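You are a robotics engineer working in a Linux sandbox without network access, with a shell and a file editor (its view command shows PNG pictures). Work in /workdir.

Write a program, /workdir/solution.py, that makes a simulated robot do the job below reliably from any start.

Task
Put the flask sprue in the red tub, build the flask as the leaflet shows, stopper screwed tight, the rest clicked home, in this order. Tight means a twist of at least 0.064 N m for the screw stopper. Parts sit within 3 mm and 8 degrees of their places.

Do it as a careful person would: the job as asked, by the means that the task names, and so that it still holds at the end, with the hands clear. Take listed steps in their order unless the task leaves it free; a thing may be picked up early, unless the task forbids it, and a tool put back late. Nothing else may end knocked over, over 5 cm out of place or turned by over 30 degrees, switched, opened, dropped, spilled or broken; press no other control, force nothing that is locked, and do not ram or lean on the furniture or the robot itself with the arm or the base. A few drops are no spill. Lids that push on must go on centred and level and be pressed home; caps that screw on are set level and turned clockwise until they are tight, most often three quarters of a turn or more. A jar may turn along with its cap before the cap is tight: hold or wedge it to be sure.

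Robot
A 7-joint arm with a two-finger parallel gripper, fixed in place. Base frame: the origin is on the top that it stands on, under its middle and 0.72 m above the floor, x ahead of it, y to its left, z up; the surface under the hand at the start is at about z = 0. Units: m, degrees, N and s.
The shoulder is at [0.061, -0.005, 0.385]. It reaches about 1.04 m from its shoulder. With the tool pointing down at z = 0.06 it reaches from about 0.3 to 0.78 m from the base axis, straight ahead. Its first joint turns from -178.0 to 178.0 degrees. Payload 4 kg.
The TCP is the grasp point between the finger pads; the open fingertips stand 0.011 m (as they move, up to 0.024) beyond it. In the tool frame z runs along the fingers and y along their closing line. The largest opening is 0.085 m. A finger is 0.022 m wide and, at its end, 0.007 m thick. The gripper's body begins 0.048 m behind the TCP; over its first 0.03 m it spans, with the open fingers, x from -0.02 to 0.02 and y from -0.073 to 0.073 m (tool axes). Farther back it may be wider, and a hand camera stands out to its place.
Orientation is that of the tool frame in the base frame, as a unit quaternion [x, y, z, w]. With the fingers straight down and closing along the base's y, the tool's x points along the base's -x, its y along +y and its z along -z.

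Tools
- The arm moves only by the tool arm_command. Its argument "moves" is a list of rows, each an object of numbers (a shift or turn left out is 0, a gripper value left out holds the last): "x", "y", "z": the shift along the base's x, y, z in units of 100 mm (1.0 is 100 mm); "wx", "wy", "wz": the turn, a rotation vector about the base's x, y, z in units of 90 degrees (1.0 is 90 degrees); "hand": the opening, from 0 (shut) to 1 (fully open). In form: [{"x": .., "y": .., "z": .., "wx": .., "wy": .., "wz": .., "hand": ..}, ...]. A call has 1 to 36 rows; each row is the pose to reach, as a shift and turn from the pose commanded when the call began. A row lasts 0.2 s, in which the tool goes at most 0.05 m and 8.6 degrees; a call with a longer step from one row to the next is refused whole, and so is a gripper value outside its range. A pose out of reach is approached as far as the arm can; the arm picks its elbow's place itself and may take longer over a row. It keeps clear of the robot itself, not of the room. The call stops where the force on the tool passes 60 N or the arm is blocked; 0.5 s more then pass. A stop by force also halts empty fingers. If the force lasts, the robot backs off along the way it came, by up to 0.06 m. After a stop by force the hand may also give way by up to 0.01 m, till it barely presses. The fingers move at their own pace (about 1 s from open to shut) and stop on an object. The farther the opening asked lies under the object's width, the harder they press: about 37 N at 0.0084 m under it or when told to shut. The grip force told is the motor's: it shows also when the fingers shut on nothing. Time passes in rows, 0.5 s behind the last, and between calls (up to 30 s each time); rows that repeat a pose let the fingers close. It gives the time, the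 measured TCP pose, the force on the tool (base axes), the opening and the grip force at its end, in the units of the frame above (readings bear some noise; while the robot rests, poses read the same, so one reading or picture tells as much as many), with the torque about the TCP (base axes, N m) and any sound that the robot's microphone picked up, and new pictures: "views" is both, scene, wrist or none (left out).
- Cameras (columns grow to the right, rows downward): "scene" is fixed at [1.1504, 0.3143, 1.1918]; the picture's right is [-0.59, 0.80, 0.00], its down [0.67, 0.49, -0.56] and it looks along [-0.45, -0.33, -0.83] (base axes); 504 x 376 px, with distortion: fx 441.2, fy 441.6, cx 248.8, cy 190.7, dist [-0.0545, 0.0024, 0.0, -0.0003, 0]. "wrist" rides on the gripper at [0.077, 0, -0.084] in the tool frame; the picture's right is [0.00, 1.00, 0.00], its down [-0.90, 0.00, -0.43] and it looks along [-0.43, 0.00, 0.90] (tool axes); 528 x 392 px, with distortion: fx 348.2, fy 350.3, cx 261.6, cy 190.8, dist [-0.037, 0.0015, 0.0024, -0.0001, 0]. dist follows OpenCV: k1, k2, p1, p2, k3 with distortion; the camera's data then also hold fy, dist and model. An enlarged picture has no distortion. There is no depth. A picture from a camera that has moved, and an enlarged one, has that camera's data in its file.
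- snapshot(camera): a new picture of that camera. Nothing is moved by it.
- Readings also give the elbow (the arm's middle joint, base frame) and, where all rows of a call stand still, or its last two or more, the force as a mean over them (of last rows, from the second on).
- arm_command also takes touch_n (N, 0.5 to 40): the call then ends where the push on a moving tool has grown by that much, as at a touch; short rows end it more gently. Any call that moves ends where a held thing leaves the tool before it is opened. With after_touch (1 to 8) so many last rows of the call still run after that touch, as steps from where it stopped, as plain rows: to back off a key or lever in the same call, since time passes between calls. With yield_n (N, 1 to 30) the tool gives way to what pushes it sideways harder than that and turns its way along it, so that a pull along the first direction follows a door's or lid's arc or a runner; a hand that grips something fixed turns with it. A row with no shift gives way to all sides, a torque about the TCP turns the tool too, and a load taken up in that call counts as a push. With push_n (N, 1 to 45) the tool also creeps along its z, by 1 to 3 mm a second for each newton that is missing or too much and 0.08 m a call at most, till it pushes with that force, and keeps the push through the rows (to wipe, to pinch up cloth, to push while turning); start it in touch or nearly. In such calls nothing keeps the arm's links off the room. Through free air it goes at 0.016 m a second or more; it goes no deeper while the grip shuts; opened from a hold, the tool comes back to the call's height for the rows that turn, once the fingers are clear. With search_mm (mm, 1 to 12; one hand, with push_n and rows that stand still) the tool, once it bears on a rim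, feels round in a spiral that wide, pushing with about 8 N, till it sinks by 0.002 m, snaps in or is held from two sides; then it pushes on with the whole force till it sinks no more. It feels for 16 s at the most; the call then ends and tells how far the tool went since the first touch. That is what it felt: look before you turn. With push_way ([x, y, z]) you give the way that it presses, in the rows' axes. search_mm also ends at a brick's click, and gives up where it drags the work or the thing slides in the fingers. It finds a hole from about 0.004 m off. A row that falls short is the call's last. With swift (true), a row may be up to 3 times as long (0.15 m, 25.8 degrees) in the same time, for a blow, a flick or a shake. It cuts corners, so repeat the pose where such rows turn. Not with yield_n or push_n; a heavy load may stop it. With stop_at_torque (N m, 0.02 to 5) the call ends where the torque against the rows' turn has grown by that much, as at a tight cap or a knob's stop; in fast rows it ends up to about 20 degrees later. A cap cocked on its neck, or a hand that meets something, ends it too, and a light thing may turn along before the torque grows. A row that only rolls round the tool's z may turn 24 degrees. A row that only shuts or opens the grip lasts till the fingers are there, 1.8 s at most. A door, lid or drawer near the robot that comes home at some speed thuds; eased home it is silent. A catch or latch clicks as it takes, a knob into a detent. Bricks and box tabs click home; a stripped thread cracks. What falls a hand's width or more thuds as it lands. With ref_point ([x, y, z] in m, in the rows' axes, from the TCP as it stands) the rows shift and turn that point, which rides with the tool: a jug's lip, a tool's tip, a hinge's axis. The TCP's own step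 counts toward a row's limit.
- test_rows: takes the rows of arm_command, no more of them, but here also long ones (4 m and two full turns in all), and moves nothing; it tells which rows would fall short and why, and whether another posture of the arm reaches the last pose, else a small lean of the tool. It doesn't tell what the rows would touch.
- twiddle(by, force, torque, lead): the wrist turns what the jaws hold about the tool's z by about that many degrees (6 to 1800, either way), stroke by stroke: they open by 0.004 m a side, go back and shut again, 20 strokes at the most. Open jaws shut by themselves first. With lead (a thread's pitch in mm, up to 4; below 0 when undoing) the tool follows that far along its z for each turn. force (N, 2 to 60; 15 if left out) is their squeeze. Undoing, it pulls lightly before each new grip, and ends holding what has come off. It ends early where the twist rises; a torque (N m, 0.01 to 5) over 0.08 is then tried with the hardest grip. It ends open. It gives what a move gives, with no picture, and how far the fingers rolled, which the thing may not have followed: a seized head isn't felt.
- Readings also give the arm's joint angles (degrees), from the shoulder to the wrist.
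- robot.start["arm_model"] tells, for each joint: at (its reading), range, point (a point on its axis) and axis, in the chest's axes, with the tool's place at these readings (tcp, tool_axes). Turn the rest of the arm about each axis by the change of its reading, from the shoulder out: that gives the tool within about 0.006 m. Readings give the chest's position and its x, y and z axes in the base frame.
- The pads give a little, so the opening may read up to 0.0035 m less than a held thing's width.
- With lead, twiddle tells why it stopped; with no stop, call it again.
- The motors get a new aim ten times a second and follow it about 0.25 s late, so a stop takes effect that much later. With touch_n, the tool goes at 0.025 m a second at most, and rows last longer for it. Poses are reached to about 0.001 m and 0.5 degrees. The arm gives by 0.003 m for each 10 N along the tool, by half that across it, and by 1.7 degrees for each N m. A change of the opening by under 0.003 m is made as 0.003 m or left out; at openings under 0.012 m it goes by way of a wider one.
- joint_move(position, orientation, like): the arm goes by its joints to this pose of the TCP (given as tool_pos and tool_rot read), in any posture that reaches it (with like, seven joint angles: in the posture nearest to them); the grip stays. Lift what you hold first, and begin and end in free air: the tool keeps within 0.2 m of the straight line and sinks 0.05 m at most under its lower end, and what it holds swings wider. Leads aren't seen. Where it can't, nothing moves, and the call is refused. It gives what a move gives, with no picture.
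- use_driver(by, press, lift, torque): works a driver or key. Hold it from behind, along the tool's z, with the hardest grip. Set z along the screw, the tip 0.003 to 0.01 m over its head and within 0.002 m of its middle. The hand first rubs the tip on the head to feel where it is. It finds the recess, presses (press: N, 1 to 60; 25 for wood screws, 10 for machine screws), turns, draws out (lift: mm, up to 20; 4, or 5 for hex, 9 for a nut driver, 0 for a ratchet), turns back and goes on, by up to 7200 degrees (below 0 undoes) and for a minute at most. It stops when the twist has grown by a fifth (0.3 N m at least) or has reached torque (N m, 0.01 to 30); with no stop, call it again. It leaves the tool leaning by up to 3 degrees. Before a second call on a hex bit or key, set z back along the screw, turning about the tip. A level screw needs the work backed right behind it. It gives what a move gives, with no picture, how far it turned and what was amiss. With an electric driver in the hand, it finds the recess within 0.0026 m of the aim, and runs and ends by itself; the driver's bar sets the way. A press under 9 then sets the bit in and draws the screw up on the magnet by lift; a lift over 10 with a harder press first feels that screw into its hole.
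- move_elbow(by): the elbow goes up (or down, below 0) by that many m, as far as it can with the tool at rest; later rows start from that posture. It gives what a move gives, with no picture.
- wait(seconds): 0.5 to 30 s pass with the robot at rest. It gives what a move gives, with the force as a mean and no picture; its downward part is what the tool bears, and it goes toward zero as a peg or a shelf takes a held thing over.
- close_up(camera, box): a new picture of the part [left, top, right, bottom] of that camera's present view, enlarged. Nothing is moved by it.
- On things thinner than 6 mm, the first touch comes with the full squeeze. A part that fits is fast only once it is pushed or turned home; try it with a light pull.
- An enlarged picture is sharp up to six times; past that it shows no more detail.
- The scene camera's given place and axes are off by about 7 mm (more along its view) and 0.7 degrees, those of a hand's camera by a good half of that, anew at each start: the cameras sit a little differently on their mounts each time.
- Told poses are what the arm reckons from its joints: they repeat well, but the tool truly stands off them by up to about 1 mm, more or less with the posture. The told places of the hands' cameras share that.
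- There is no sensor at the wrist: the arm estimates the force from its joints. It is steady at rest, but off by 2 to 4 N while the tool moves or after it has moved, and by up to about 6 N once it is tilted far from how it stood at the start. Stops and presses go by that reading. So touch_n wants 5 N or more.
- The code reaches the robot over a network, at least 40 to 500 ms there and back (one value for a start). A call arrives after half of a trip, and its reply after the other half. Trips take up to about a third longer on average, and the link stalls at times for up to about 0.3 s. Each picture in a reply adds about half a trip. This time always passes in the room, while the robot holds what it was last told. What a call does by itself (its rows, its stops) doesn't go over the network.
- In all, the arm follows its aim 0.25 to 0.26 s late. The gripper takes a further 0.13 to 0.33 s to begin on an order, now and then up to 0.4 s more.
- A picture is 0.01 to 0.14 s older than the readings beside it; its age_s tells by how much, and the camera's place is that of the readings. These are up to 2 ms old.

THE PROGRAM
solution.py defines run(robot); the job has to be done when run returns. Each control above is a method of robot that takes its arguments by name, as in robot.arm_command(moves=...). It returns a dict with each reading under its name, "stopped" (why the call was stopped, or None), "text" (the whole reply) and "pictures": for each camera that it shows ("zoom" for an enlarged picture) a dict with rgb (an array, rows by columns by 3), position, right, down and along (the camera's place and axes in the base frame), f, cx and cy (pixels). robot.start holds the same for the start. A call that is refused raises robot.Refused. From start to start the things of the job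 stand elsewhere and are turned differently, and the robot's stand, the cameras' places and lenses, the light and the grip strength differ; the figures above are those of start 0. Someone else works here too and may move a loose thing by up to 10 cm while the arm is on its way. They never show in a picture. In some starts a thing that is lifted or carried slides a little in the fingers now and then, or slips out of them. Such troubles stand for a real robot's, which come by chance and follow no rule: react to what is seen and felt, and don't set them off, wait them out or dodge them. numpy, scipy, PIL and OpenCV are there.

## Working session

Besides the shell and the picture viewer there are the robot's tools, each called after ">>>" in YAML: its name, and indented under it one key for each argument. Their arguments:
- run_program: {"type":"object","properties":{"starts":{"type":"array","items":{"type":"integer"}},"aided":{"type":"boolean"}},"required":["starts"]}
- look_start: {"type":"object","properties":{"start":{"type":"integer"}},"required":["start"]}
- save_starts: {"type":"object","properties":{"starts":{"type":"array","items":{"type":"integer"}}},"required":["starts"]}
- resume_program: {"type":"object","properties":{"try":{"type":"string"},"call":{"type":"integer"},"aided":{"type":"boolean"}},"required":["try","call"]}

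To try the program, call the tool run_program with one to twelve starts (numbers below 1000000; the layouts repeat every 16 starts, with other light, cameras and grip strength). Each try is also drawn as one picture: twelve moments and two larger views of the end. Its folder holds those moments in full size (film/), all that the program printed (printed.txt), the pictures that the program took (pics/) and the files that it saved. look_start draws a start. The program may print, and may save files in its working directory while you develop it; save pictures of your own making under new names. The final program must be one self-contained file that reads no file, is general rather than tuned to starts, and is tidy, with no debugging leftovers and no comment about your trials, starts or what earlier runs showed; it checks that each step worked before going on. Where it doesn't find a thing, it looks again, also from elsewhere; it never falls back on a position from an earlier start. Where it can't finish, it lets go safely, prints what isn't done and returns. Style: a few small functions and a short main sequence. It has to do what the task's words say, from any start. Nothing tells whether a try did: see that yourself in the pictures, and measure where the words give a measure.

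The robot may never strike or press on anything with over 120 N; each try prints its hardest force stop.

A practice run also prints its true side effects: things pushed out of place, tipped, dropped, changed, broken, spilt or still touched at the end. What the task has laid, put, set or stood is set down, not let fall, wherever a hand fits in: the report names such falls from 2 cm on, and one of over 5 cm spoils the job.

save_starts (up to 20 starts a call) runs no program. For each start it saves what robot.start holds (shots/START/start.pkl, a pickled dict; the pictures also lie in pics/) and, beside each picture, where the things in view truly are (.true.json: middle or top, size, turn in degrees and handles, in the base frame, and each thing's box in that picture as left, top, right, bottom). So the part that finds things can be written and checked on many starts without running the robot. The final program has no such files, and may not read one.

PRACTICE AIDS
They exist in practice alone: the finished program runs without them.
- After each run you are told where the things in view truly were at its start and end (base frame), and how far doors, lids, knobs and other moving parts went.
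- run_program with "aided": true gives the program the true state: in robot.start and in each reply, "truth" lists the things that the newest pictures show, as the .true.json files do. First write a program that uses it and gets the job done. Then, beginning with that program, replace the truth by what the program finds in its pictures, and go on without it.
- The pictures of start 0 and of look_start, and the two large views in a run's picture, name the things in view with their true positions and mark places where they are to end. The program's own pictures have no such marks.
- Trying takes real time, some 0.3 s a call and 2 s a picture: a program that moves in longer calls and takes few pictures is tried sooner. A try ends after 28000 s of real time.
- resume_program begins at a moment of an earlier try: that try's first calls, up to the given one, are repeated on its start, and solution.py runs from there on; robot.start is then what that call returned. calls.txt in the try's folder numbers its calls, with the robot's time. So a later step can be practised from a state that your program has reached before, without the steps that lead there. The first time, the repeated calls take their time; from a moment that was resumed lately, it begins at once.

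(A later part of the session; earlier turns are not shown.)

```bash
cd /workdir; ls; wc -l src/* dev/*
```

```text
build.sh
dev
pics
runs
shots
solution.py
src
start0
tmp
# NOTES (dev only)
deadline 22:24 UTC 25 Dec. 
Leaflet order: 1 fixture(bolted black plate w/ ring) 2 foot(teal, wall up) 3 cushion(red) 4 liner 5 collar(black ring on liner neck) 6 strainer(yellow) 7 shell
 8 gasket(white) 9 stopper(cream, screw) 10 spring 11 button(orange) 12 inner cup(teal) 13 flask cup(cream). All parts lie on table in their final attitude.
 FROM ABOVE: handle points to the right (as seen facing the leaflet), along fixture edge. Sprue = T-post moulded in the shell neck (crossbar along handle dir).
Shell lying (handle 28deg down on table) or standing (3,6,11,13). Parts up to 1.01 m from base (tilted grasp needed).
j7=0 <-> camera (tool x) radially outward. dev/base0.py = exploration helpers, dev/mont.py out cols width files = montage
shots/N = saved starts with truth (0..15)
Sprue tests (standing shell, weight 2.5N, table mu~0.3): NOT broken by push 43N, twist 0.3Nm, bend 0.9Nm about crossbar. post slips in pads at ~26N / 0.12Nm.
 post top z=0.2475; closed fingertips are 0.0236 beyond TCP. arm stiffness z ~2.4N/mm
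Profiles mm (r,z): foot base r49 z0-8, wall 41.4-43.2 top20, floor~5, inner ring 21.8-24.2 top14.2 | cushion r20.5 chamf 19@20 dish 13@20,12@17 | liner r39, shoulder flat r27.2@155.3, neck r19 top169 inner 14.8/16.2
 collar 27/19.4 h10 | strainer flange 19.1 z30-36,18.2@37, inner13, body14.4 | spring 6.6/4.2 h20 | inner cup 25, 23.2@30 | gasket 22/16.4 h8 | stopper r21 z11-25 recess 12.4/11.4 floor20 hole7
 button 11, 10@16 | cup 34.6 z0-22, 28.8@50, 27.1@52.  Fixture bolts at +-53.2mm (bright hex tops z~8) -> hand-eye calibration targets (need lateral offsets too).
close_up returns no readings. Real time ~0.25 s per sim s + 2 s/picture. Elbow wanders when rolling the tool in rows; joint_move(like) resets.
   46 src/00_head.py
   73 src/10_geom.py
   58 src/20_arm.py
  144 src/30_plan.py
   17 dev/aided.py
   47 dev/base0.py
   35 dev/cal0.py
  144 dev/exp_lib.py
   35 dev/mech.py
   22 dev/mech2.py
   12 dev/mont.py
   29 dev/prof.py
    1 dev/start13.py
  663 total
```

```bash
cd /workdir; cat src/00_head.py src/10_geom.py src/20_arm.py
```

```text
"""Take the sprue out of the flask's shell, put it in the tub and build the flask on its fixture."""
import re
from dataclasses import dataclass, field

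import cv2
import numpy as np
from scipy.optimize import least_squares
from scipy.spatial import Delaunay
from scipy.spatial.transform import Rotation


class Trouble(Exception):
    """A step did not work."""


# ---------------------------------------------------------------- the parts

@dataclass
class Part:
    """A round part; heights count from its own underside, but entry and seat from the table."""
    radius: float
    height: float
    width: float            # across the place where it is gripped
    tip: float              # height of the fingertips in the grip
    entry: float            # where it first meets the flask
    seat: float             # where it is home
    press: float = 0.0      # opening with which the fingertips press it home
    aside: float = 0.0      # from its axis to the grip


PARTS = {
    "foot": Part(0.049, 0.020, 0.0042, 0.010, 0.013, 0.006, aside=0.0422),
    "cushion": Part(0.0205, 0.020, 0.041, 0.012, 0.021, 0.010),
    "liner": Part(0.039, 0.169, 0.038, 0.157, 0.031, 0.0225),
    "collar": Part(0.027, 0.010, 0.0105, 0.004, 0.1915, 0.178, aside=0.0217),
    "strainer": Part(0.0191, 0.037, 0.038, 0.029, 0.1915, 0.1615),
    "shell": Part(0.0485, 0.195, 0.0515, 0.185, 0.199, 0.014),
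    "gasket": Part(0.022, 0.008, 0.0092, 0.003, 0.209, 0.199, aside=0.0174),
    "stopper": Part(0.021, 0.025, 0.042, 0.015, 0.209, 0.195),
    "spring": Part(0.0066, 0.020, 0.013, 0.012, 0.222, 0.205),
    "button": Part(0.011, 0.016, 0.022, 0.007, 0.228, 0.215),
    "inner cup": Part(0.025, 0.030, 0.050, 0.012, 0.232, 0.209),
    "cup": Part(0.0346, 0.052, 0.069, 0.009, 0.24, 0.19),
}


# ---------------------------------------------------------------- geometry

UP = np.array([0.0, 0.0, 1.0])
SHOULDER = np.array([0.06, 0.0, 0.385])
UPPER_ARM, FOREARM, HAND = 0.4208, 0.3143, 0.3095
CAMERA_AT = np.array([0.077, 0.0, -0.0845])
CAMERA_AXES = np.array([[0.0, -0.903, -0.43], [1.0, 0.0, 0.0], [0.0, -0.43, 0.903]])


def turn(axis, degrees):
    axis = np.asarray(axis, float)
    return Rotation.from_rotvec(axis / np.linalg.norm(axis) * np.radians(degrees)).as_matrix()


def heading(degrees):
    return np.array([np.cos(np.radians(degrees)), np.sin(np.radians(degrees)), 0.0])


def bearing(vector):
    return np.degrees(np.arctan2(vector[1], vector[0]))


def wrap(degrees):
    return (degrees + 180.0) % 360.0 - 180.0


def attitude(yaw, lean=0.0):
    """Tool axes with a level closing line, the camera towards yaw and the fingers leaning that way."""
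    out, s, c = heading(yaw), np.sin(np.radians(lean)), np.cos(np.radians(lean))
    return np.column_stack([c * out + s * UP, [out[1], -out[0], 0.0], s * out - c * UP])


def yaw_and_lean(axes):
    yaw = bearing(axes[:, 1]) + 90.0
    return yaw, np.degrees(np.arctan2(axes[:, 2] @ heading(yaw), -axes[2, 2]))


def fingertip(opening):
    """How far the fingertips stand beyond the TCP at this opening."""
    return np.sqrt(0.0575 ** 2 - (opening / 2 - 0.0057) ** 2) - 0.0328


def posture(position, axes):
    """Joint angles, elbow and wrist for this tool pose with the elbow up."""
    wrist = position - HAND * axes[:, 2]
    arm = wrist - SHOULDER
    span = np.linalg.norm(arm)
    bend = np.arccos(np.clip((span ** 2 - UPPER_ARM ** 2 - FOREARM ** 2) / (2 * UPPER_ARM * FOREARM), -1.0, 1.0))
    lift = np.arccos(arm[2] / span) - np.arctan2(FOREARM * np.sin(bend), UPPER_ARM + FOREARM * np.cos(bend))
    swing = bearing(arm)
    local = attitude(swing, 180.0 - np.degrees(lift + bend)).T @ axes
    side = -1.0 if local[0, 2] > 0 else 1.0
    roll = np.degrees(np.arctan2(side * local[1, 2], -side * local[0, 2]))
    pitch = side * np.degrees(np.arccos(np.clip(local[2, 2], -1.0, 1.0)))
    spin = np.degrees(np.arctan2(side * local[2, 1], side * local[2, 0]))
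    elbow = SHOULDER + UPPER_ARM * (np.sin(lift) * heading(swing) + np.cos(lift) * UP)
    return np.array([swing, np.degrees(lift), 0.0, np.degrees(bend), roll, pitch, spin]), elbow, wrist


def within_reach(position, axes):
    """The nearest position on the same level at which the wrist is neither too far nor too near."""
    arm = position - HAND * axes[:, 2] - SHOULDER
    least, most = np.sqrt(np.maximum(np.array([0.272, 0.724]) ** 2 - arm[2] ** 2, 0.01))
    out = np.hypot(arm[0], arm[1])
    return position + heading(bearing(arm)) * (np.clip(out, least, most) - out)


def reachable(position, axes):
    """Whether the tool can take this pose and rise from it."""
    return (all(np.allclose(within_reach(p, axes), p) for p in (position, position + 0.06 * UP))
            and abs(posture(position, axes)[0][5]) < 110.0)


# ---------------------------------------------------------------- the arm

class Arm:
    """The robot's controls in metres and tool axes, with the latest readings and sounds."""

    def __init__(self, robot):
        self.robot, self.heard, self.mount = robot, [], np.zeros(6)
        self.read(robot.start)

    def read(self, reply):
        self.position = np.array(reply["tool_pos"])
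        self.axes = Rotation.from_quat(reply["tool_rot"]).as_matrix()
        self.force = np.array(reply["wrist_force"])
        self.opening, self.joints, self.stopped = reply["grip_width"], reply["joint angles"], reply["stopped"]
        self.heard += re.findall(r"heard: (.*)", reply["text"])
        return reply

    def follow(self, poses, opening=None, **options):
        """Pass through the poses, one to a row. False if the arm was stopped on the way."""
        for first in range(0, len(poses), 36):
            rows = []
            for position, axes in poses[first:first + 36]:
                spin = Rotation.from_matrix(axes @ self.axes.T).as_rotvec(degrees=True)
                numbers = np.r_[(position - self.position) * 10, spin / 90].tolist()
                rows.append(dict(zip(("x", "y", "z", "wx", "wy", "wz"), numbers)))
                if opening is not None:
                    rows[-1]["hand"] = float(np.clip(opening / 0.085, 0.0, 1.0))
            self.read(self.robot.arm_command(moves=rows, **options))
            if self.stopped:
                return False
        return True

    def move(self, position, axes=None, step=0.03, **options):
        """Go along a straight line."""
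        shift = position - self.position
        spin = Rotation.from_matrix((self.axes if axes is None else axes) @ self.axes.T).as_rotvec()
        count = int(max(np.linalg.norm(shift) / step, np.degrees(np.linalg.norm(spin)) / 7.5)) + 1
        return self.follow([(self.position + shift * k, Rotation.from_rotvec(spin * k).as_matrix() @ self.axes)
                            for k in np.arange(1, count + 1) / count], **options)

    def rise(self, by, **options):
        return self.move(self.position + by * UP, **options)

    def grip(self, opening):
        self.follow([(self.position, self.axes)], opening=opening)

    def push(self, force, rows=6, **options):
        """Press straight down with this force."""
        self.follow([(self.position, self.axes)] * rows, push_n=force, push_way=[0, 0, -1], **options)

    def tidy_posture(self):
        """Bring the elbow back up if the rows have let it wander."""
        if abs(wrap(self.joints[2])) > 25 or abs(self.joints[6]) > 230:
            self.read(self.robot.joint_move(position=self.position.tolist(),
                                            orientation=Rotation.from_matrix(self.axes).as_quat().tolist(),
                                            like=posture(self.position, self.axes)[0].tolist()))
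```

```bash
cd /workdir; cat src/30_plan.py; cat dev/aided.py dev/mech.py dev/mech2.py dev/start13.py
```

```text
# ---------------------------------------------------------------- room to move

STAND = ([(0.06, 0.0, 0.055, 0.42), (-0.07, 0.165, 0.04, 2.0), (0.0, 0.0, 0.125, 0.06)]
         + [(0.085, y, 0.028, 0.1) for y in np.linspace(-0.12, 0.2, 17)]
         + [(x, y, 0.028, 0.1) for x in np.linspace(-0.08, 0.06, 8) for y in (-0.12, 0.2)])


@dataclass
class Thing:
    """Where a thing is: the middle of its underside (of a lying shell: of its open end) and its yaw."""
    at: np.ndarray
    yaw: float = 0.0
    lying: bool = False


def columns(name, thing):
    """Upright cylinders (x, y, radius, top) that cover the thing."""
    ahead, left = heading(thing.yaw), heading(thing.yaw + 90)
    if name == "leaflet":
        spots = [(a, b, 0.018, 0.04 + 0.235 * min(1, (0.085 - a) / 0.14))
                 for a in np.linspace(0.085, -0.085, 8) for b in np.linspace(-0.2, 0.2, 17)]
    elif name == "tub":
        spots = [(a, b, 0.013, 0.046) for a in np.linspace(-0.047, 0.047, 7) for b in np.linspace(-0.047, 0.047, 7)
                 if max(abs(a), abs(b)) > 0.046]
    elif name == "fixture":
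        spots = [(a, b, 0.03, 0.013) for a in (-0.042, 0, 0.042) for b in (-0.042, 0, 0.042)]
    elif name == "shell" and thing.lying:
        spots = ([(a, b, 0.025, 0.097) for a in np.linspace(0.018, 0.135, 7) for b in (-0.024, 0.024)]
                 + [(0.15, 0, 0.042, 0.09), (0.172, 0, 0.03, 0.078)]
                 + [(a, 0, 0.007, 0.053) for a in np.linspace(0.2, 0.245, 6)]
                 + [(a, b, 0.015, 0.04) for a in np.linspace(0.045, 0.11, 4) for b in (-0.066, 0.066)])
    elif name == "shell":
        spots = [(0, 0, 0.049, 0.165), (0, 0, 0.036, 0.185), (0, 0, 0.03, 0.195), (0.07, 0, 0.016, 0.13)]
    elif name == "sprue":
        spots = [(0, 0, 0.006, 0.063)]
    elif name == "liner":
        spots = [(0, 0, 0.039, 0.156), (0, 0, 0.02, 0.169)]
    else:
        spots = [(0, 0, PARTS[name].radius, PARTS[name].height)]
    base = 0.0 if thing.lying else thing.at[2]
    return [(*(thing.at + a * ahead + b * left)[:2], radius, base + top) for a, b, radius, top in spots]


def obstacles(things, but=()):
    return np.array(STAND + [c for name, thing in things.items() if name not in but for c in columns(name, thing)])


def hand_balls(opening):
    """Balls (x, y, z, radius) in the tool frame that cover the fingers, the gripper, the cameras and the wrist."""
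    tip, half = fingertip(opening), opening / 2
    finger = [(half + 0.006, tip - back, 0.0065) for back in (0.006, 0.016, 0.027)]
    finger += [(half + 0.017, tip - 0.047, 0.012), (0.034 + 0.62 * half, -0.052, 0.013), (0.048 + 0.25 * half, -0.075, 0.013)]
    balls = [(x, side * y, z, radius) for y, z, radius in finger for x in (-0.006, 0.006) for side in (-1, 1)]
    balls += [(0, y, -0.07, 0.021) for y in (-0.018, 0.018)] + [(0.06, y, -0.148, 0.026) for y in (-0.022, 0.022)]
    balls += [(-0.044, 0, -0.102, 0.02), (0.084, 0, -0.095, 0.02), (0, 0, -0.125, 0.04)]
    return np.array(balls + [(0, 0, z, 0.045) for z in (-0.17, -0.215, -0.26, -0.31)])


def gap(balls, blocks):
    """The least distance between the balls and the cylinders."""
    across = np.hypot(balls[:, None, 0] - blocks[:, 0], balls[:, None, 1] - blocks[:, 1]) - blocks[:, 2]
    return (np.maximum(across, balls[:, None, 2] - blocks[:, 3]) - balls[:, None, 3]).min()


def room(position, axes, opening, blocks):
    """How far hand and forearm stay from the obstacles, and all but the fingers from the table."""
    _, elbow, wrist = posture(position, axes)
    balls = hand_balls(opening)
    balls[:, :3] = position + balls[:, :3] @ axes.T
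    balls = np.vstack([balls, np.c_[np.linspace(wrist, elbow, 6), np.full(6, 0.048)]])
    return min(gap(balls, blocks), (balls[12:, 2] - balls[12:, 3]).min())


def polar(position, axes):
    """Swing, distance, height, yaw relative to the swing, and lean."""
    swing, (yaw, lean) = bearing(position - SHOULDER), yaw_and_lean(axes)
    return np.array([swing, np.hypot(*(position - SHOULDER)[:2]), position[2], wrap(yaw - swing), lean])


def sweep(start, end):
    """Poses from one set of polar numbers to another, in steps that fit into rows."""
    swing, out, up, yaw, lean = end - start
    length = np.linalg.norm([np.radians(swing) * max(start[1], end[1]), out, up])
    count = int(max(length / 0.035, np.hypot(swing + yaw, lean) / 7.5)) + 1
    poses = []
    for swing, out, up, yaw, lean in np.linspace(start, end, count + 1)[1:]:
        axes = attitude(swing + yaw, lean)
        poses.append((within_reach(SHOULDER * [1, 1, 0] + out * heading(swing) + up * UP, axes), axes))
    return poses


def travel(arm, position, axes, blocks, load=(0.01, 0.025), opening=None):
    """Rise, swing over everything and come down at the pose. The load is (radius, depth under the TCP)."""
    start, end = polar(arm.position, arm.axes), polar(position, axes)
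    widest, (radius, depth) = max(arm.opening, opening or 0.0), load

    def clear(at, turned):
        held = np.array([[at[0], at[1], at[2] - depth + radius, radius]])
        return min(at[2] - depth, gap(held, blocks), room(at, turned, widest, blocks)) > 0.02

    for height in np.arange(max(start[2], end[2]), 0.6, 0.02):
        high = [np.r_[ends[:2], height, ends[3:]] for ends in (start, end)]
        if all(clear(*pose) for pose in sweep(*high)):
            break
    if not arm.follow(sweep(start, high[0]) + sweep(*high) + sweep(high[1], end), opening=opening):
        raise Trouble(f"the arm was stopped on its way: {arm.stopped}")


def grip_pose(part, at, yaw, lean):
    """Where the tool stands when it holds the part that is at this place."""
    axes = attitude(yaw, lean)
    edge = 0.011 * np.clip(lean / 35.0, -0.75, 0.75)
    on_axis = at + UP * (part.tip + abs((0.011 - abs(edge)) * axes[2, 0]))
    return on_axis + axes @ [edge, part.aside, -fingertip(part.width)], axes


def best_grip(part, at, blocks, leans, yaws=None):
    """The roomiest yaw for the first of the leans that leaves the hand enough room, as (room, yaw, lean)."""
    swing = bearing(at - SHOULDER)
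    found = [(-1.0, swing, 0.0)]
    for size in leans:
        for lean in {size, -size}:
            for yaw in swing + np.arange(-165, 166, 15) if yaws is None else yaws:
                pose = grip_pose(part, at, yaw, lean)
                if reachable(*pose):
                    space = min(room(*pose, min(part.width + 0.016, 0.085), blocks), 0.018)
                    found.append((space - 2e-5 * abs(wrap(yaw - swing)), yaw, lean))
        if max(found)[0] > 0.006:
            break
    return max(found)


def free_spots(things, name):
    """Places between the things, within easy reach, where this part could stand; the roomiest first."""
    part, blocks = PARTS[name], obstacles(things, but=[name])
    grid = np.mgrid[-0.2:0.8:0.02, -0.7:0.7:0.02, 0:1].reshape(3, -1).T
    out = np.hypot(*(grid - SHOULDER)[:, :2].T)
    inside = Delaunay(things["table"]).find_simplex(grid[:, :2]) >= 0
    spots = grid[inside & (out > 0.32) & (out < 0.66)]
    reach = blocks[:, 2] + np.where(blocks[:, 3] > 0.08, 0.03, 0.0)
    space = (np.linalg.norm(spots[:, None, :2] - blocks[:, :2], axis=2) - reach).min(axis=1) - part.radius
    return [spots[i] for i in np.argsort(-space) if space[i] > 0.012]


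NAMES={'flask foot':'foot','liner cushion':'cushion','steel liner':'liner','rubber collar':'collar','tea strainer':'strainer','small flask shell':'shell','neck gasket':'gasket','screw stopper':'stopper','stopper spring':'spring','pouring button':'button','inner cup':'inner cup','flask cup':'cup','red tub':'tub','leaflet':'leaflet','flask sprue':'sprue'}
RAW={}
def absorb(truth,things):
    for t in truth:
        n=NAMES[t['name']]; RAW[n]=t; c=np.array(t.get('centre',t.get('top')),float)
        if n=='tub': things[n]=Thing(c*[1,1,0],t['yaw'])
        elif n=='leaflet': things[n]=Thing(c*[1,1,0],t['yaw']-90)
        elif n=='shell':
            if t['tilt']>45:
                u=heading(t['yaw']-90); things[n]=Thing(c*[1,1,0]-0.0975*u-0.0155*heading(t['yaw'])+[0,0,0.048],t['yaw']-90,True)
            else: things[n]=Thing(c-[0,0,0.0975]-0.0175*heading(t['yaw']),t['yaw'])
        elif n=='sprue': things[n]=Thing(c-[0,0,0.0315],t['yaw'])
        else: things[n]=Thing(c-[0,0,PARTS[n].height/2],t['yaw'])
def peek(arm,things,cam='wrist'):
    r=arm.robot.snapshot(camera=cam); absorb(r['truth'],things); return r
def show(tag,arm,*names):
    print(tag,np.round(arm.position,4).tolist(),'F',arm.force.tolist(),'w',arm.opening,arm.heard or '',(arm.stopped or '')[:90],*[(n,RAW[n]['centre'],RAW[n]['tilt']) for n in names if n in RAW]); arm.heard.clear()
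LEANS=range(0,66,10)
def look(arm,things,name):
    peek(arm,things); things.pop('sprue',None)
def pick(arm,things,name,leans,yaws=None,squeeze=0.004):
    part=PARTS[name]
    space,yaw,lean=best_grip(part,things[name].at,obstacles(things,but=[name]),leans,yaws)
    if space<-0.002: raise Trouble('no room '+name)
    p,R=grip_pose(part,things[name].at,yaw,lean)
    travel(arm,p+0.06*UP,R,obstacles(things),opening=min(0.085,part.width+0.014)); arm.tidy_posture(); look(arm,things,name)
    p,R=grip_pose(part,things[name].at,yaw,lean)
    arm.move(p+0.03*UP,R); arm.move(p,R,step=0.01); arm.move(p,R); arm.grip(max(0,part.width-squeeze)); arm.rise(0.04,step=0.01); look(arm,things,name); show('picked %d/%d'%(yaw,lean),arm,name)
    hold=arm.axes.T@(things[name].at-arm.position); things.pop(name)
    return hold,lean
def stage(arm,things,name):
    part=PARTS[name]; hold,lean=pick(arm,things,name,LEANS); blocks=obstacles(things)
    for spot in free_spots(things,name)[:40]:
        sw=bearing(spot-SHOULDER)
        opts=[(min(room(*grip_pose(part,spot,y,lean),part.width+0.012,blocks),0.02)-1e-5*abs(y-sw),y) for y in sw+np.arange(-150,151,15) if reachable(*grip_pose(part,spot,y,lean))]
        if opts and max(opts)[0]>0.012: break
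    p,R=grip_pose(part,spot,max(opts)[1],lean)
    travel(arm,p+0.03*UP,R,blocks,load=(part.radius+part.aside,p[2])); arm.move(p+0.006*UP,R); arm.rise(-0.012,step=0.002,touch_n=5); arm.grip(min(0.085,part.width+0.012)); arm.rise(0.06)
    look(arm,things,name); show('staged',arm,name)
def fetch(arm,things,name,yaws=None):
    if best_grip(PARTS[name],things[name].at,obstacles(things,but=[name]),[0],yaws)[0]<0.005: stage(arm,things,name)
    return pick(arm,things,name,[0],yaws)[0]
def hover(arm,things,name,hold,c,yaw=None):
    part=PARTS[name]; R=attitude(bearing(c-SHOULDER) if yaw is None else yaw); p=c*[1,1,0]+UP*(part.entry+0.008)-R@hold
    travel(arm,p,R,obstacles(things),load=(part.radius+part.aside,hold[2])); arm.tidy_posture(); arm.move(p,R); arm.move(p,R); t={}; peek(arm,t); show('hover',arm,name)
def tell(tag,arm,things,*names):
    look(arm,things,None); show(tag,arm,*names)
def load13(arm):
    things={'table':np.array([[0.15,0.07],[0.95,0.07],[0.95,-0.33],[0.15,-0.3]]),'fixture':Thing(np.array([0.6,-0.1404,0]))}
    absorb(START13,things); things.pop('sprue',None); return things
def obstacles(things, but=()):
    return np.array(STAND + [c for name, thing in things.items() if name not in but and name!='table' for c in columns(name, thing)])
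def press(arm,things,name,c,top,opening,forces=(15,30,45)):
    z=top+fingertip(opening)
    arm.move(c*[1,1,0]+UP*(z+0.02),opening=opening); arm.move(c*[1,1,0]+UP*(z+0.004))
    for f in forces:
        arm.push(f,rows=10); h=bool(arm.heard); tell('press %d'%f,arm,things,name)
        if h: break
    arm.push(2,rows=8); arm.rise(0.05)
def put(arm,things,name,c,opening,force=12,yaws=None,yaw=None):
    hold=fetch(arm,things,name,yaws); hover(arm,things,name,hold,c,yaw)
    arm.push(force,rows=3,search_mm=4); print('   ',[l for l in arm.last.split('\n') if l.startswith(('search','the','felt','sunk'))]); tell('push',arm,things,name)
    arm.push(3,rows=5); arm.grip(min(0.085,PARTS[name].width+0.01)); arm.rise(0.04); tell('let go',arm,things,name)
    t=things[name].at; press(arm,things,name,t,t[2]+PARTS[name].height,opening)
_read=Arm.read
def read(self,reply):
    self.last=reply['text']; return _read(self,reply)
Arm.read=read
def state(arm):
    things=load13(arm); c=np.array([0.601,-0.1403,0])
    for n,z in (('foot',.006),('cushion',.01),('liner',.0225),('collar',.178),('strainer',.1615)): things[n].at=c+z*UP
    things['shell']=Thing(c+0.014*UP,180); return things,c
def extra(arm): print('   ',[l[:300] for l in arm.last.split('\n') if not l.startswith(('t:','tool_','wrist_f','grip_w','finger_f','joint','elbow','chest','mean f'))])
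def zoom(arm,name,box=[150,130,374,298]): cv2.imwrite(name+'.png',arm.robot.close_up(camera='wrist',box=box)['pictures']['zoom']['rgb'][:,:,::-1])
START13= [{'name': 'flask sprue', 'centre': [0.402, -0.177, 0.216], 'yaw': 165.0, 'tilt': 0}, {'name': 'flask foot', 'centre': [0.594, 0.056, 0.01], 'yaw': 74.0, 'tilt': 0}, {'name': 'liner cushion', 'centre': [0.466, -0.024, 0.01], 'yaw': 95.0, 'tilt': 0}, {'name': 'steel liner', 'centre': [0.905, -0.339, 0.085], 'yaw': 174.0, 'tilt': 0}, {'name': 'rubber collar', 'centre': [0.771, -0.139, 0.005], 'yaw': -66.0, 'tilt': 0}, {'name': 'tea strainer', 'centre': [0.943, -0.014, 0.019], 'yaw': 125.0, 'tilt': 0}, {'name': 'inner cup', 'centre': [0.303, 0.047, 0.015], 'yaw': -159.0, 'tilt': 0}, {'name': 'small flask shell', 'centre': [0.385, -0.173, 0.098], 'yaw': 165.0, 'tilt': 0}, {'name': 'neck gasket', 'centre': [0.524, -0.219, 0.004], 'yaw': 52.0, 'tilt': 0}, {'name': 'screw stopper', 'centre': [0.691, -0.058, 0.013], 'yaw': -33.0, 'tilt': 0}, {'name': 'pouring button', 'centre': [0.546, -0.057, 0.008], 'yaw': -121.0, 'tilt': 0}, {'name': 'flask cup', 'centre': [0.362, -0.041, 0.026], 'yaw': -175.0, 'tilt': 0}, {'name': 'red tub', 'top': [0.231, -0.195, 0.004], 'yaw': 180}, {'name': 'leaflet', 'centre': [0.588, -0.375, 0.133], 'yaw': -178, 'tilt': 0}, {'name': 'stopper spring', 'centre': [0.172, -0.03, 0.01], 'yaw': 0, 'tilt': 0}]
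```

View /workdir/start0/pics/000_scene.png

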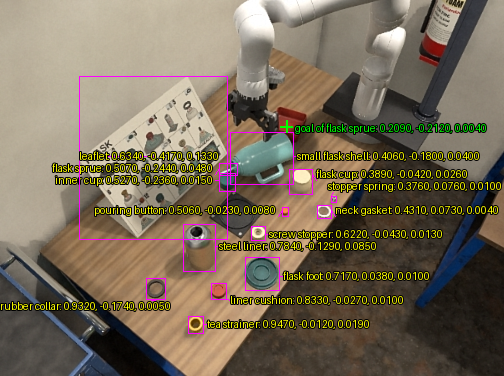

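View /workdir/start0/pics/000_wrist.png

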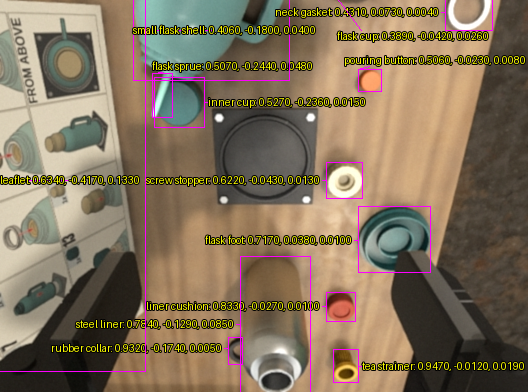

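```bash
cd /workdir; cat dev/exp_lib.py; cat tmp/r.py; ls runs; ls tmp pics
```

```text
import itertools, pickle
import cv2
import numpy as np
from scipy.optimize import least_squares
from scipy.spatial.transform import Rotation
# ---------------------------------------------------------------- geometry

UP = np.array([0.0, 0.0, 1.0])
SHOULDER = np.array([0.06, 0.0, 0.385])
UPPER_ARM, FOREARM, HAND = 0.4208, 0.3143, 0.3095
CAMERA_AT = np.array([0.077, 0.0, -0.0845])
CAMERA_AXES = np.array([[0.0, -0.903, -0.43], [1.0, 0.0, 0.0], [0.0, -0.43, 0.903]])


def turn(axis, degrees):
    axis = np.asarray(axis, float)
    return Rotation.from_rotvec(axis / np.linalg.norm(axis) * np.radians(degrees)).as_matrix()


def heading(degrees):
    return np.array([np.cos(np.radians(degrees)), np.sin(np.radians(degrees)), 0.0])


def bearing(vector):
    return np.degrees(np.arctan2(vector[1], vector[0]))


def wrap(degrees):
    return (degrees + 180.0) % 360.0 - 180.0


def attitude(yaw, lean=0.0):
    """Tool axes with a level closing line, the camera towards yaw and the fingers leaning that way."""
    out, s, c = heading(yaw), np.sin(np.radians(lean)), np.cos(np.radians(lean))
    return np.column_stack([c * out + s * UP, [out[1], -out[0], 0.0], s * out - c * UP])


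def yaw_and_lean(axes):
    yaw = bearing(axes[:, 1]) + 90.0
    return yaw, np.degrees(np.arctan2(axes[:, 2] @ heading(yaw), -axes[2, 2]))


def fingertip(opening):
    """How far the fingertips stand beyond the TCP at this opening."""
    return np.sqrt(0.0575 ** 2 - (opening / 2 - 0.0057) ** 2) - 0.0328


def posture(position, axes):
    """Joint angles, elbow and wrist for this tool pose with the elbow up, or None out of reach."""
    wrist = position - HAND * axes[:, 2]
    arm = wrist - SHOULDER
    span = np.linalg.norm(arm)
    if not 0.262 < span < 0.7325:
        return None
    bend = np.arccos((span ** 2 - UPPER_ARM ** 2 - FOREARM ** 2) / (2 * UPPER_ARM * FOREARM))
    lift = np.arccos(arm[2] / span) - np.arctan2(FOREARM * np.sin(bend), UPPER_ARM + FOREARM * np.cos(bend))
    swing = bearing(arm)
    local = attitude(swing, 180.0 - np.degrees(lift + bend)).T @ axes
    side = -1.0 if local[0, 2] > 0 else 1.0
    roll = np.degrees(np.arctan2(side * local[1, 2], -side * local[0, 2]))
    pitch = side * np.degrees(np.arccos(np.clip(local[2, 2], -1.0, 1.0)))
    spin = np.degrees(np.arctan2(side * local[2, 1], side * local[2, 0]))
    if abs(pitch) > 112.0 or abs(spin) > 160.0:
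        return None
    elbow = SHOULDER + UPPER_ARM * (np.sin(lift) * heading(swing) + np.cos(lift) * UP)
    return [swing, np.degrees(lift), 0.0, np.degrees(bend), roll, pitch, spin], elbow, wrist

class View:
    def __init__(s, pic, fix=np.zeros(6)):
        s.pic=pic; s.rgb=pic['rgb']
        u,_,vt=np.linalg.svd(np.column_stack([pic['right'],pic['down'],pic['along']])); s.C0=u@vt; s.set(fix)
    def set(s,fix):
        s.o=s.pic['position']+s.C0@fix[:3]; s.C=s.C0@Rotation.from_rotvec(fix[3:]).as_matrix(); return s
    def project(s,X):
        q=(np.asarray(X)-s.o)@s.C; return q[...,:2]/q[...,2:]*s.pic['f']+[s.pic['cx'],s.pic['cy']]
    def on_plane(s,uv,z):
        n=(np.asarray(uv)-[s.pic['cx'],s.pic['cy']])/s.pic['f']; d=n@s.C[:,:2].T+s.C[:,2]
        return s.o+d*((z-s.o[2])/d[...,2:])
class Arm:
    def __init__(s,robot):
        s.robot=robot; s.take(robot.start); s.fix=np.zeros(6); s.n=0
    def take(s,r):
        s.last=r; s.p=np.array(r['tool_pos']); s.R=Rotation.from_quat(r['tool_rot']).as_matrix(); s.force=np.array(r['wrist_force']); s.width=r['grip_width']; return r
    def by(s,d=(0,0,0),rv=(0,0,0),hand=None,step=0.04,turn=8,hold=0,**kw):
        d=np.asarray(d,float); rv=np.asarray(rv,float)
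        n=max(1,int(np.ceil(max(np.linalg.norm(d)/step,np.linalg.norm(rv)/turn)))); n=min(n,36-hold)
        rows=[]
        for i in list(range(1,n+1))+[n]*hold:
            row=dict(zip(('x','y','z','wx','wy','wz'),map(float,np.r_[d*10,rv/90]*i/n)))
            if hand is not None: row['hand']=float(np.clip(hand/0.085,0,1))
            rows.append(row)
        return s.take(s.robot.arm_command(moves=rows,**kw))
    def go(s,p=None,R=None,**kw):
        d=np.zeros(3) if p is None else np.asarray(p)-s.p
        rv=np.zeros(3) if R is None else Rotation.from_matrix(R@s.R.T).as_rotvec(degrees=True)
        return s.by(d,rv,**kw)
    def jump(s,p,R):
        p=np.asarray(p,float)
        return s.take(s.robot.joint_move(position=p.tolist(),orientation=Rotation.from_matrix(R).as_quat().tolist(),like=[float(v) for v in posture(p,R)[0]]))
    def zoom(s,pt,size,name=None):
        q=(s.R@CAMERA_AXES).T@(np.asarray(pt)-s.p-s.R@CAMERA_AT)
        u,v=262+349*q[0]/q[2],191+349*q[1]/q[2]; h=max(33,349*size/2/q[2])
        box=[max(0,int(u-h*4/3)),max(0,int(v-h)),min(528,int(u+h*4/3)),min(392,int(v+h))]
        pic=s.robot.close_up(camera='wrist',box=box)['pictures']['zoom']; pic['tool']=(s.p,s.R,s.width); pic['fix']=s.fix
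        if name: cv2.imwrite(name+'.png',pic['rgb'][:,:,::-1]); pickle.dump(pic,open(name+'.pkl','wb'))
        return View(pic,s.fix)
def bolts(x,y,yaw):
    return np.array([[x,y,0.0102]+0.0532*np.sqrt(2)*heading(yaw+45+90*k) for k in range(4)])
def bolt_spots(v):
    g=cv2.GaussianBlur(v.rgb.astype(np.float32).min(2),(0,0),0.7); px=v.pic['f']/v.o[2]
    k=int(0.016*px)|1; top=cv2.dilate(g,np.ones((k,k))); bg=cv2.morphologyEx(g,cv2.MORPH_OPEN,np.ones((k,k)))
    n,l,st,ce=cv2.connectedComponentsWithStats(((g>(top+bg)/2)&(top>1.5*bg+10)).astype(np.uint8))
    return np.array([ce[i] for i in range(1,n) if 25e-6<st[i,4]/px**2<130e-6 and max(st[i,2:4])<1.5*min(st[i,2:4]) and st[i,4]>0.55*st[i,2]*st[i,3]])
def calibrate(a,c,yaw=0):
    az=bearing(c-SHOULDER); vs=[]
    for off,z,t in (([0,0.07],0.33,-90),([0,-0.07],0.33,90),([0,0],0.2,90),([0,0],0.2,0),([0,0],0.2,-90)):
        p=np.r_[c[:2]+off,z]
        if len(vs)<2: a.jump(p,attitude(az+t))
        else: a.go(p,attitude(az+t))
        vs.append(a.zoom(c,0.19,'cal%d'%len(vs)))
    obs=[]
    for v in vs:
        sp=bolt_spots(v); X=v.on_plane(sp,0.0102)
        for k,b in enumerate(bolts(c[0],c[1],yaw)):
            d=np.linalg.norm(X-b,axis=1)
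            if d.min()<0.025: obs.append((v,k,sp[d.argmin()]))
    def res(x):
        B=bolts(*x[:3]); return np.r_[np.concatenate([v.set(x[3:]).project(B[k])-uv for v,k,uv in obs]),x[3:6]/0.004*0.3,x[6:]/0.007*0.3]
    s=least_squares(res,np.r_[c[:2],yaw,np.zeros(6)],x_scale=[1e-3,1e-3,.1]+[1e-3]*6,loss='soft_l1')
    a.fix=s.x[3:]; print('cal',len(obs),np.round(s.x[:3],4),np.round(a.fix*1e3,2),np.std(s.fun).round(2)); return np.r_[s.x[:2],0],s.x[2]
def show(tag,r,*names):
    T={t['name']:t for t in r.get('truth',[])}
    snd=[l[:150] for l in r['text'].split('\n') if not l.startswith(('t:','tool_','wrist_f','torque','grip_w','finger_f','joint a','elbow','chest','joints allow','mean f'))]
    print(tag,r['tool_pos'],'F',r['wrist_force'],'w',r['grip_width'],snd or '',*[(T[n]['centre'],T[n]['yaw'],T[n]['tilt']) for n in names if n in T])
def truth(r): return {t['name']:t for t in r['truth']}
def touch(a,p,R,hand=0.0):
    a.go(np.array(p)+[0,0,0.012+fingertip(hand)],R,hand=hand,hold=3); a.by([0,0,-0.02],step=0.002,touch_n=6); a.by([0,0,-0.002],step=0.001); z=a.p[2]; f=a.force[2]; a.by([0,0,0.04]); return round(z-fingertip(hand),4),f
def press(a,upto,names=(),dz=0.002,nmax=20,views='none'):
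    f0=a.force.copy(); out=heading(bearing(a.p-SHOULDER)); a.f0=f0; a.lat=np.zeros(3)
    for i in range(nmax):
        f=a.force-f0; lat=(np.array([f[0],f[1],0])*0.00012-out*dz*0.3) if f[2]>3 else np.zeros(3); a.lat+=lat
        r=a.by(lat-[0,0,dz],step=0.001,views=views); show(' press',r,*names)
        if a.force[2]-f0[2]>upto: break
def unload(a): a.by(np.array([0,0,max(0,a.force[2]-a.f0[2])*0.00055])-a.lat,step=0.002)
def run(robot):
    arm=Arm(robot); print(arm.last); arm.rise(-0.024); print(arm.last)
002_start0
003_start0
003_start3
004_start3
005_start3
006_start3
007_start3
008_start3
009_start0
010_start0
011_start13
012_start13
013_start13
014_start0
015_start13
016_start13
017_start13
018_start13
019_start13
020_start13
021_start13
022_start13
023_start0
024_start13
025_start13
026_start13
027_start13
028_start13
029_start13
030_start13
031_start13
pics:

tmp:
a.png
b.png
c0.npy
leaf.png
m.py
r.py
scene0.png
scene1.png
scene2.png
scene3.png
t.py
wrist0.png
wrist1.png
wrist2.png
wrist3.png
```

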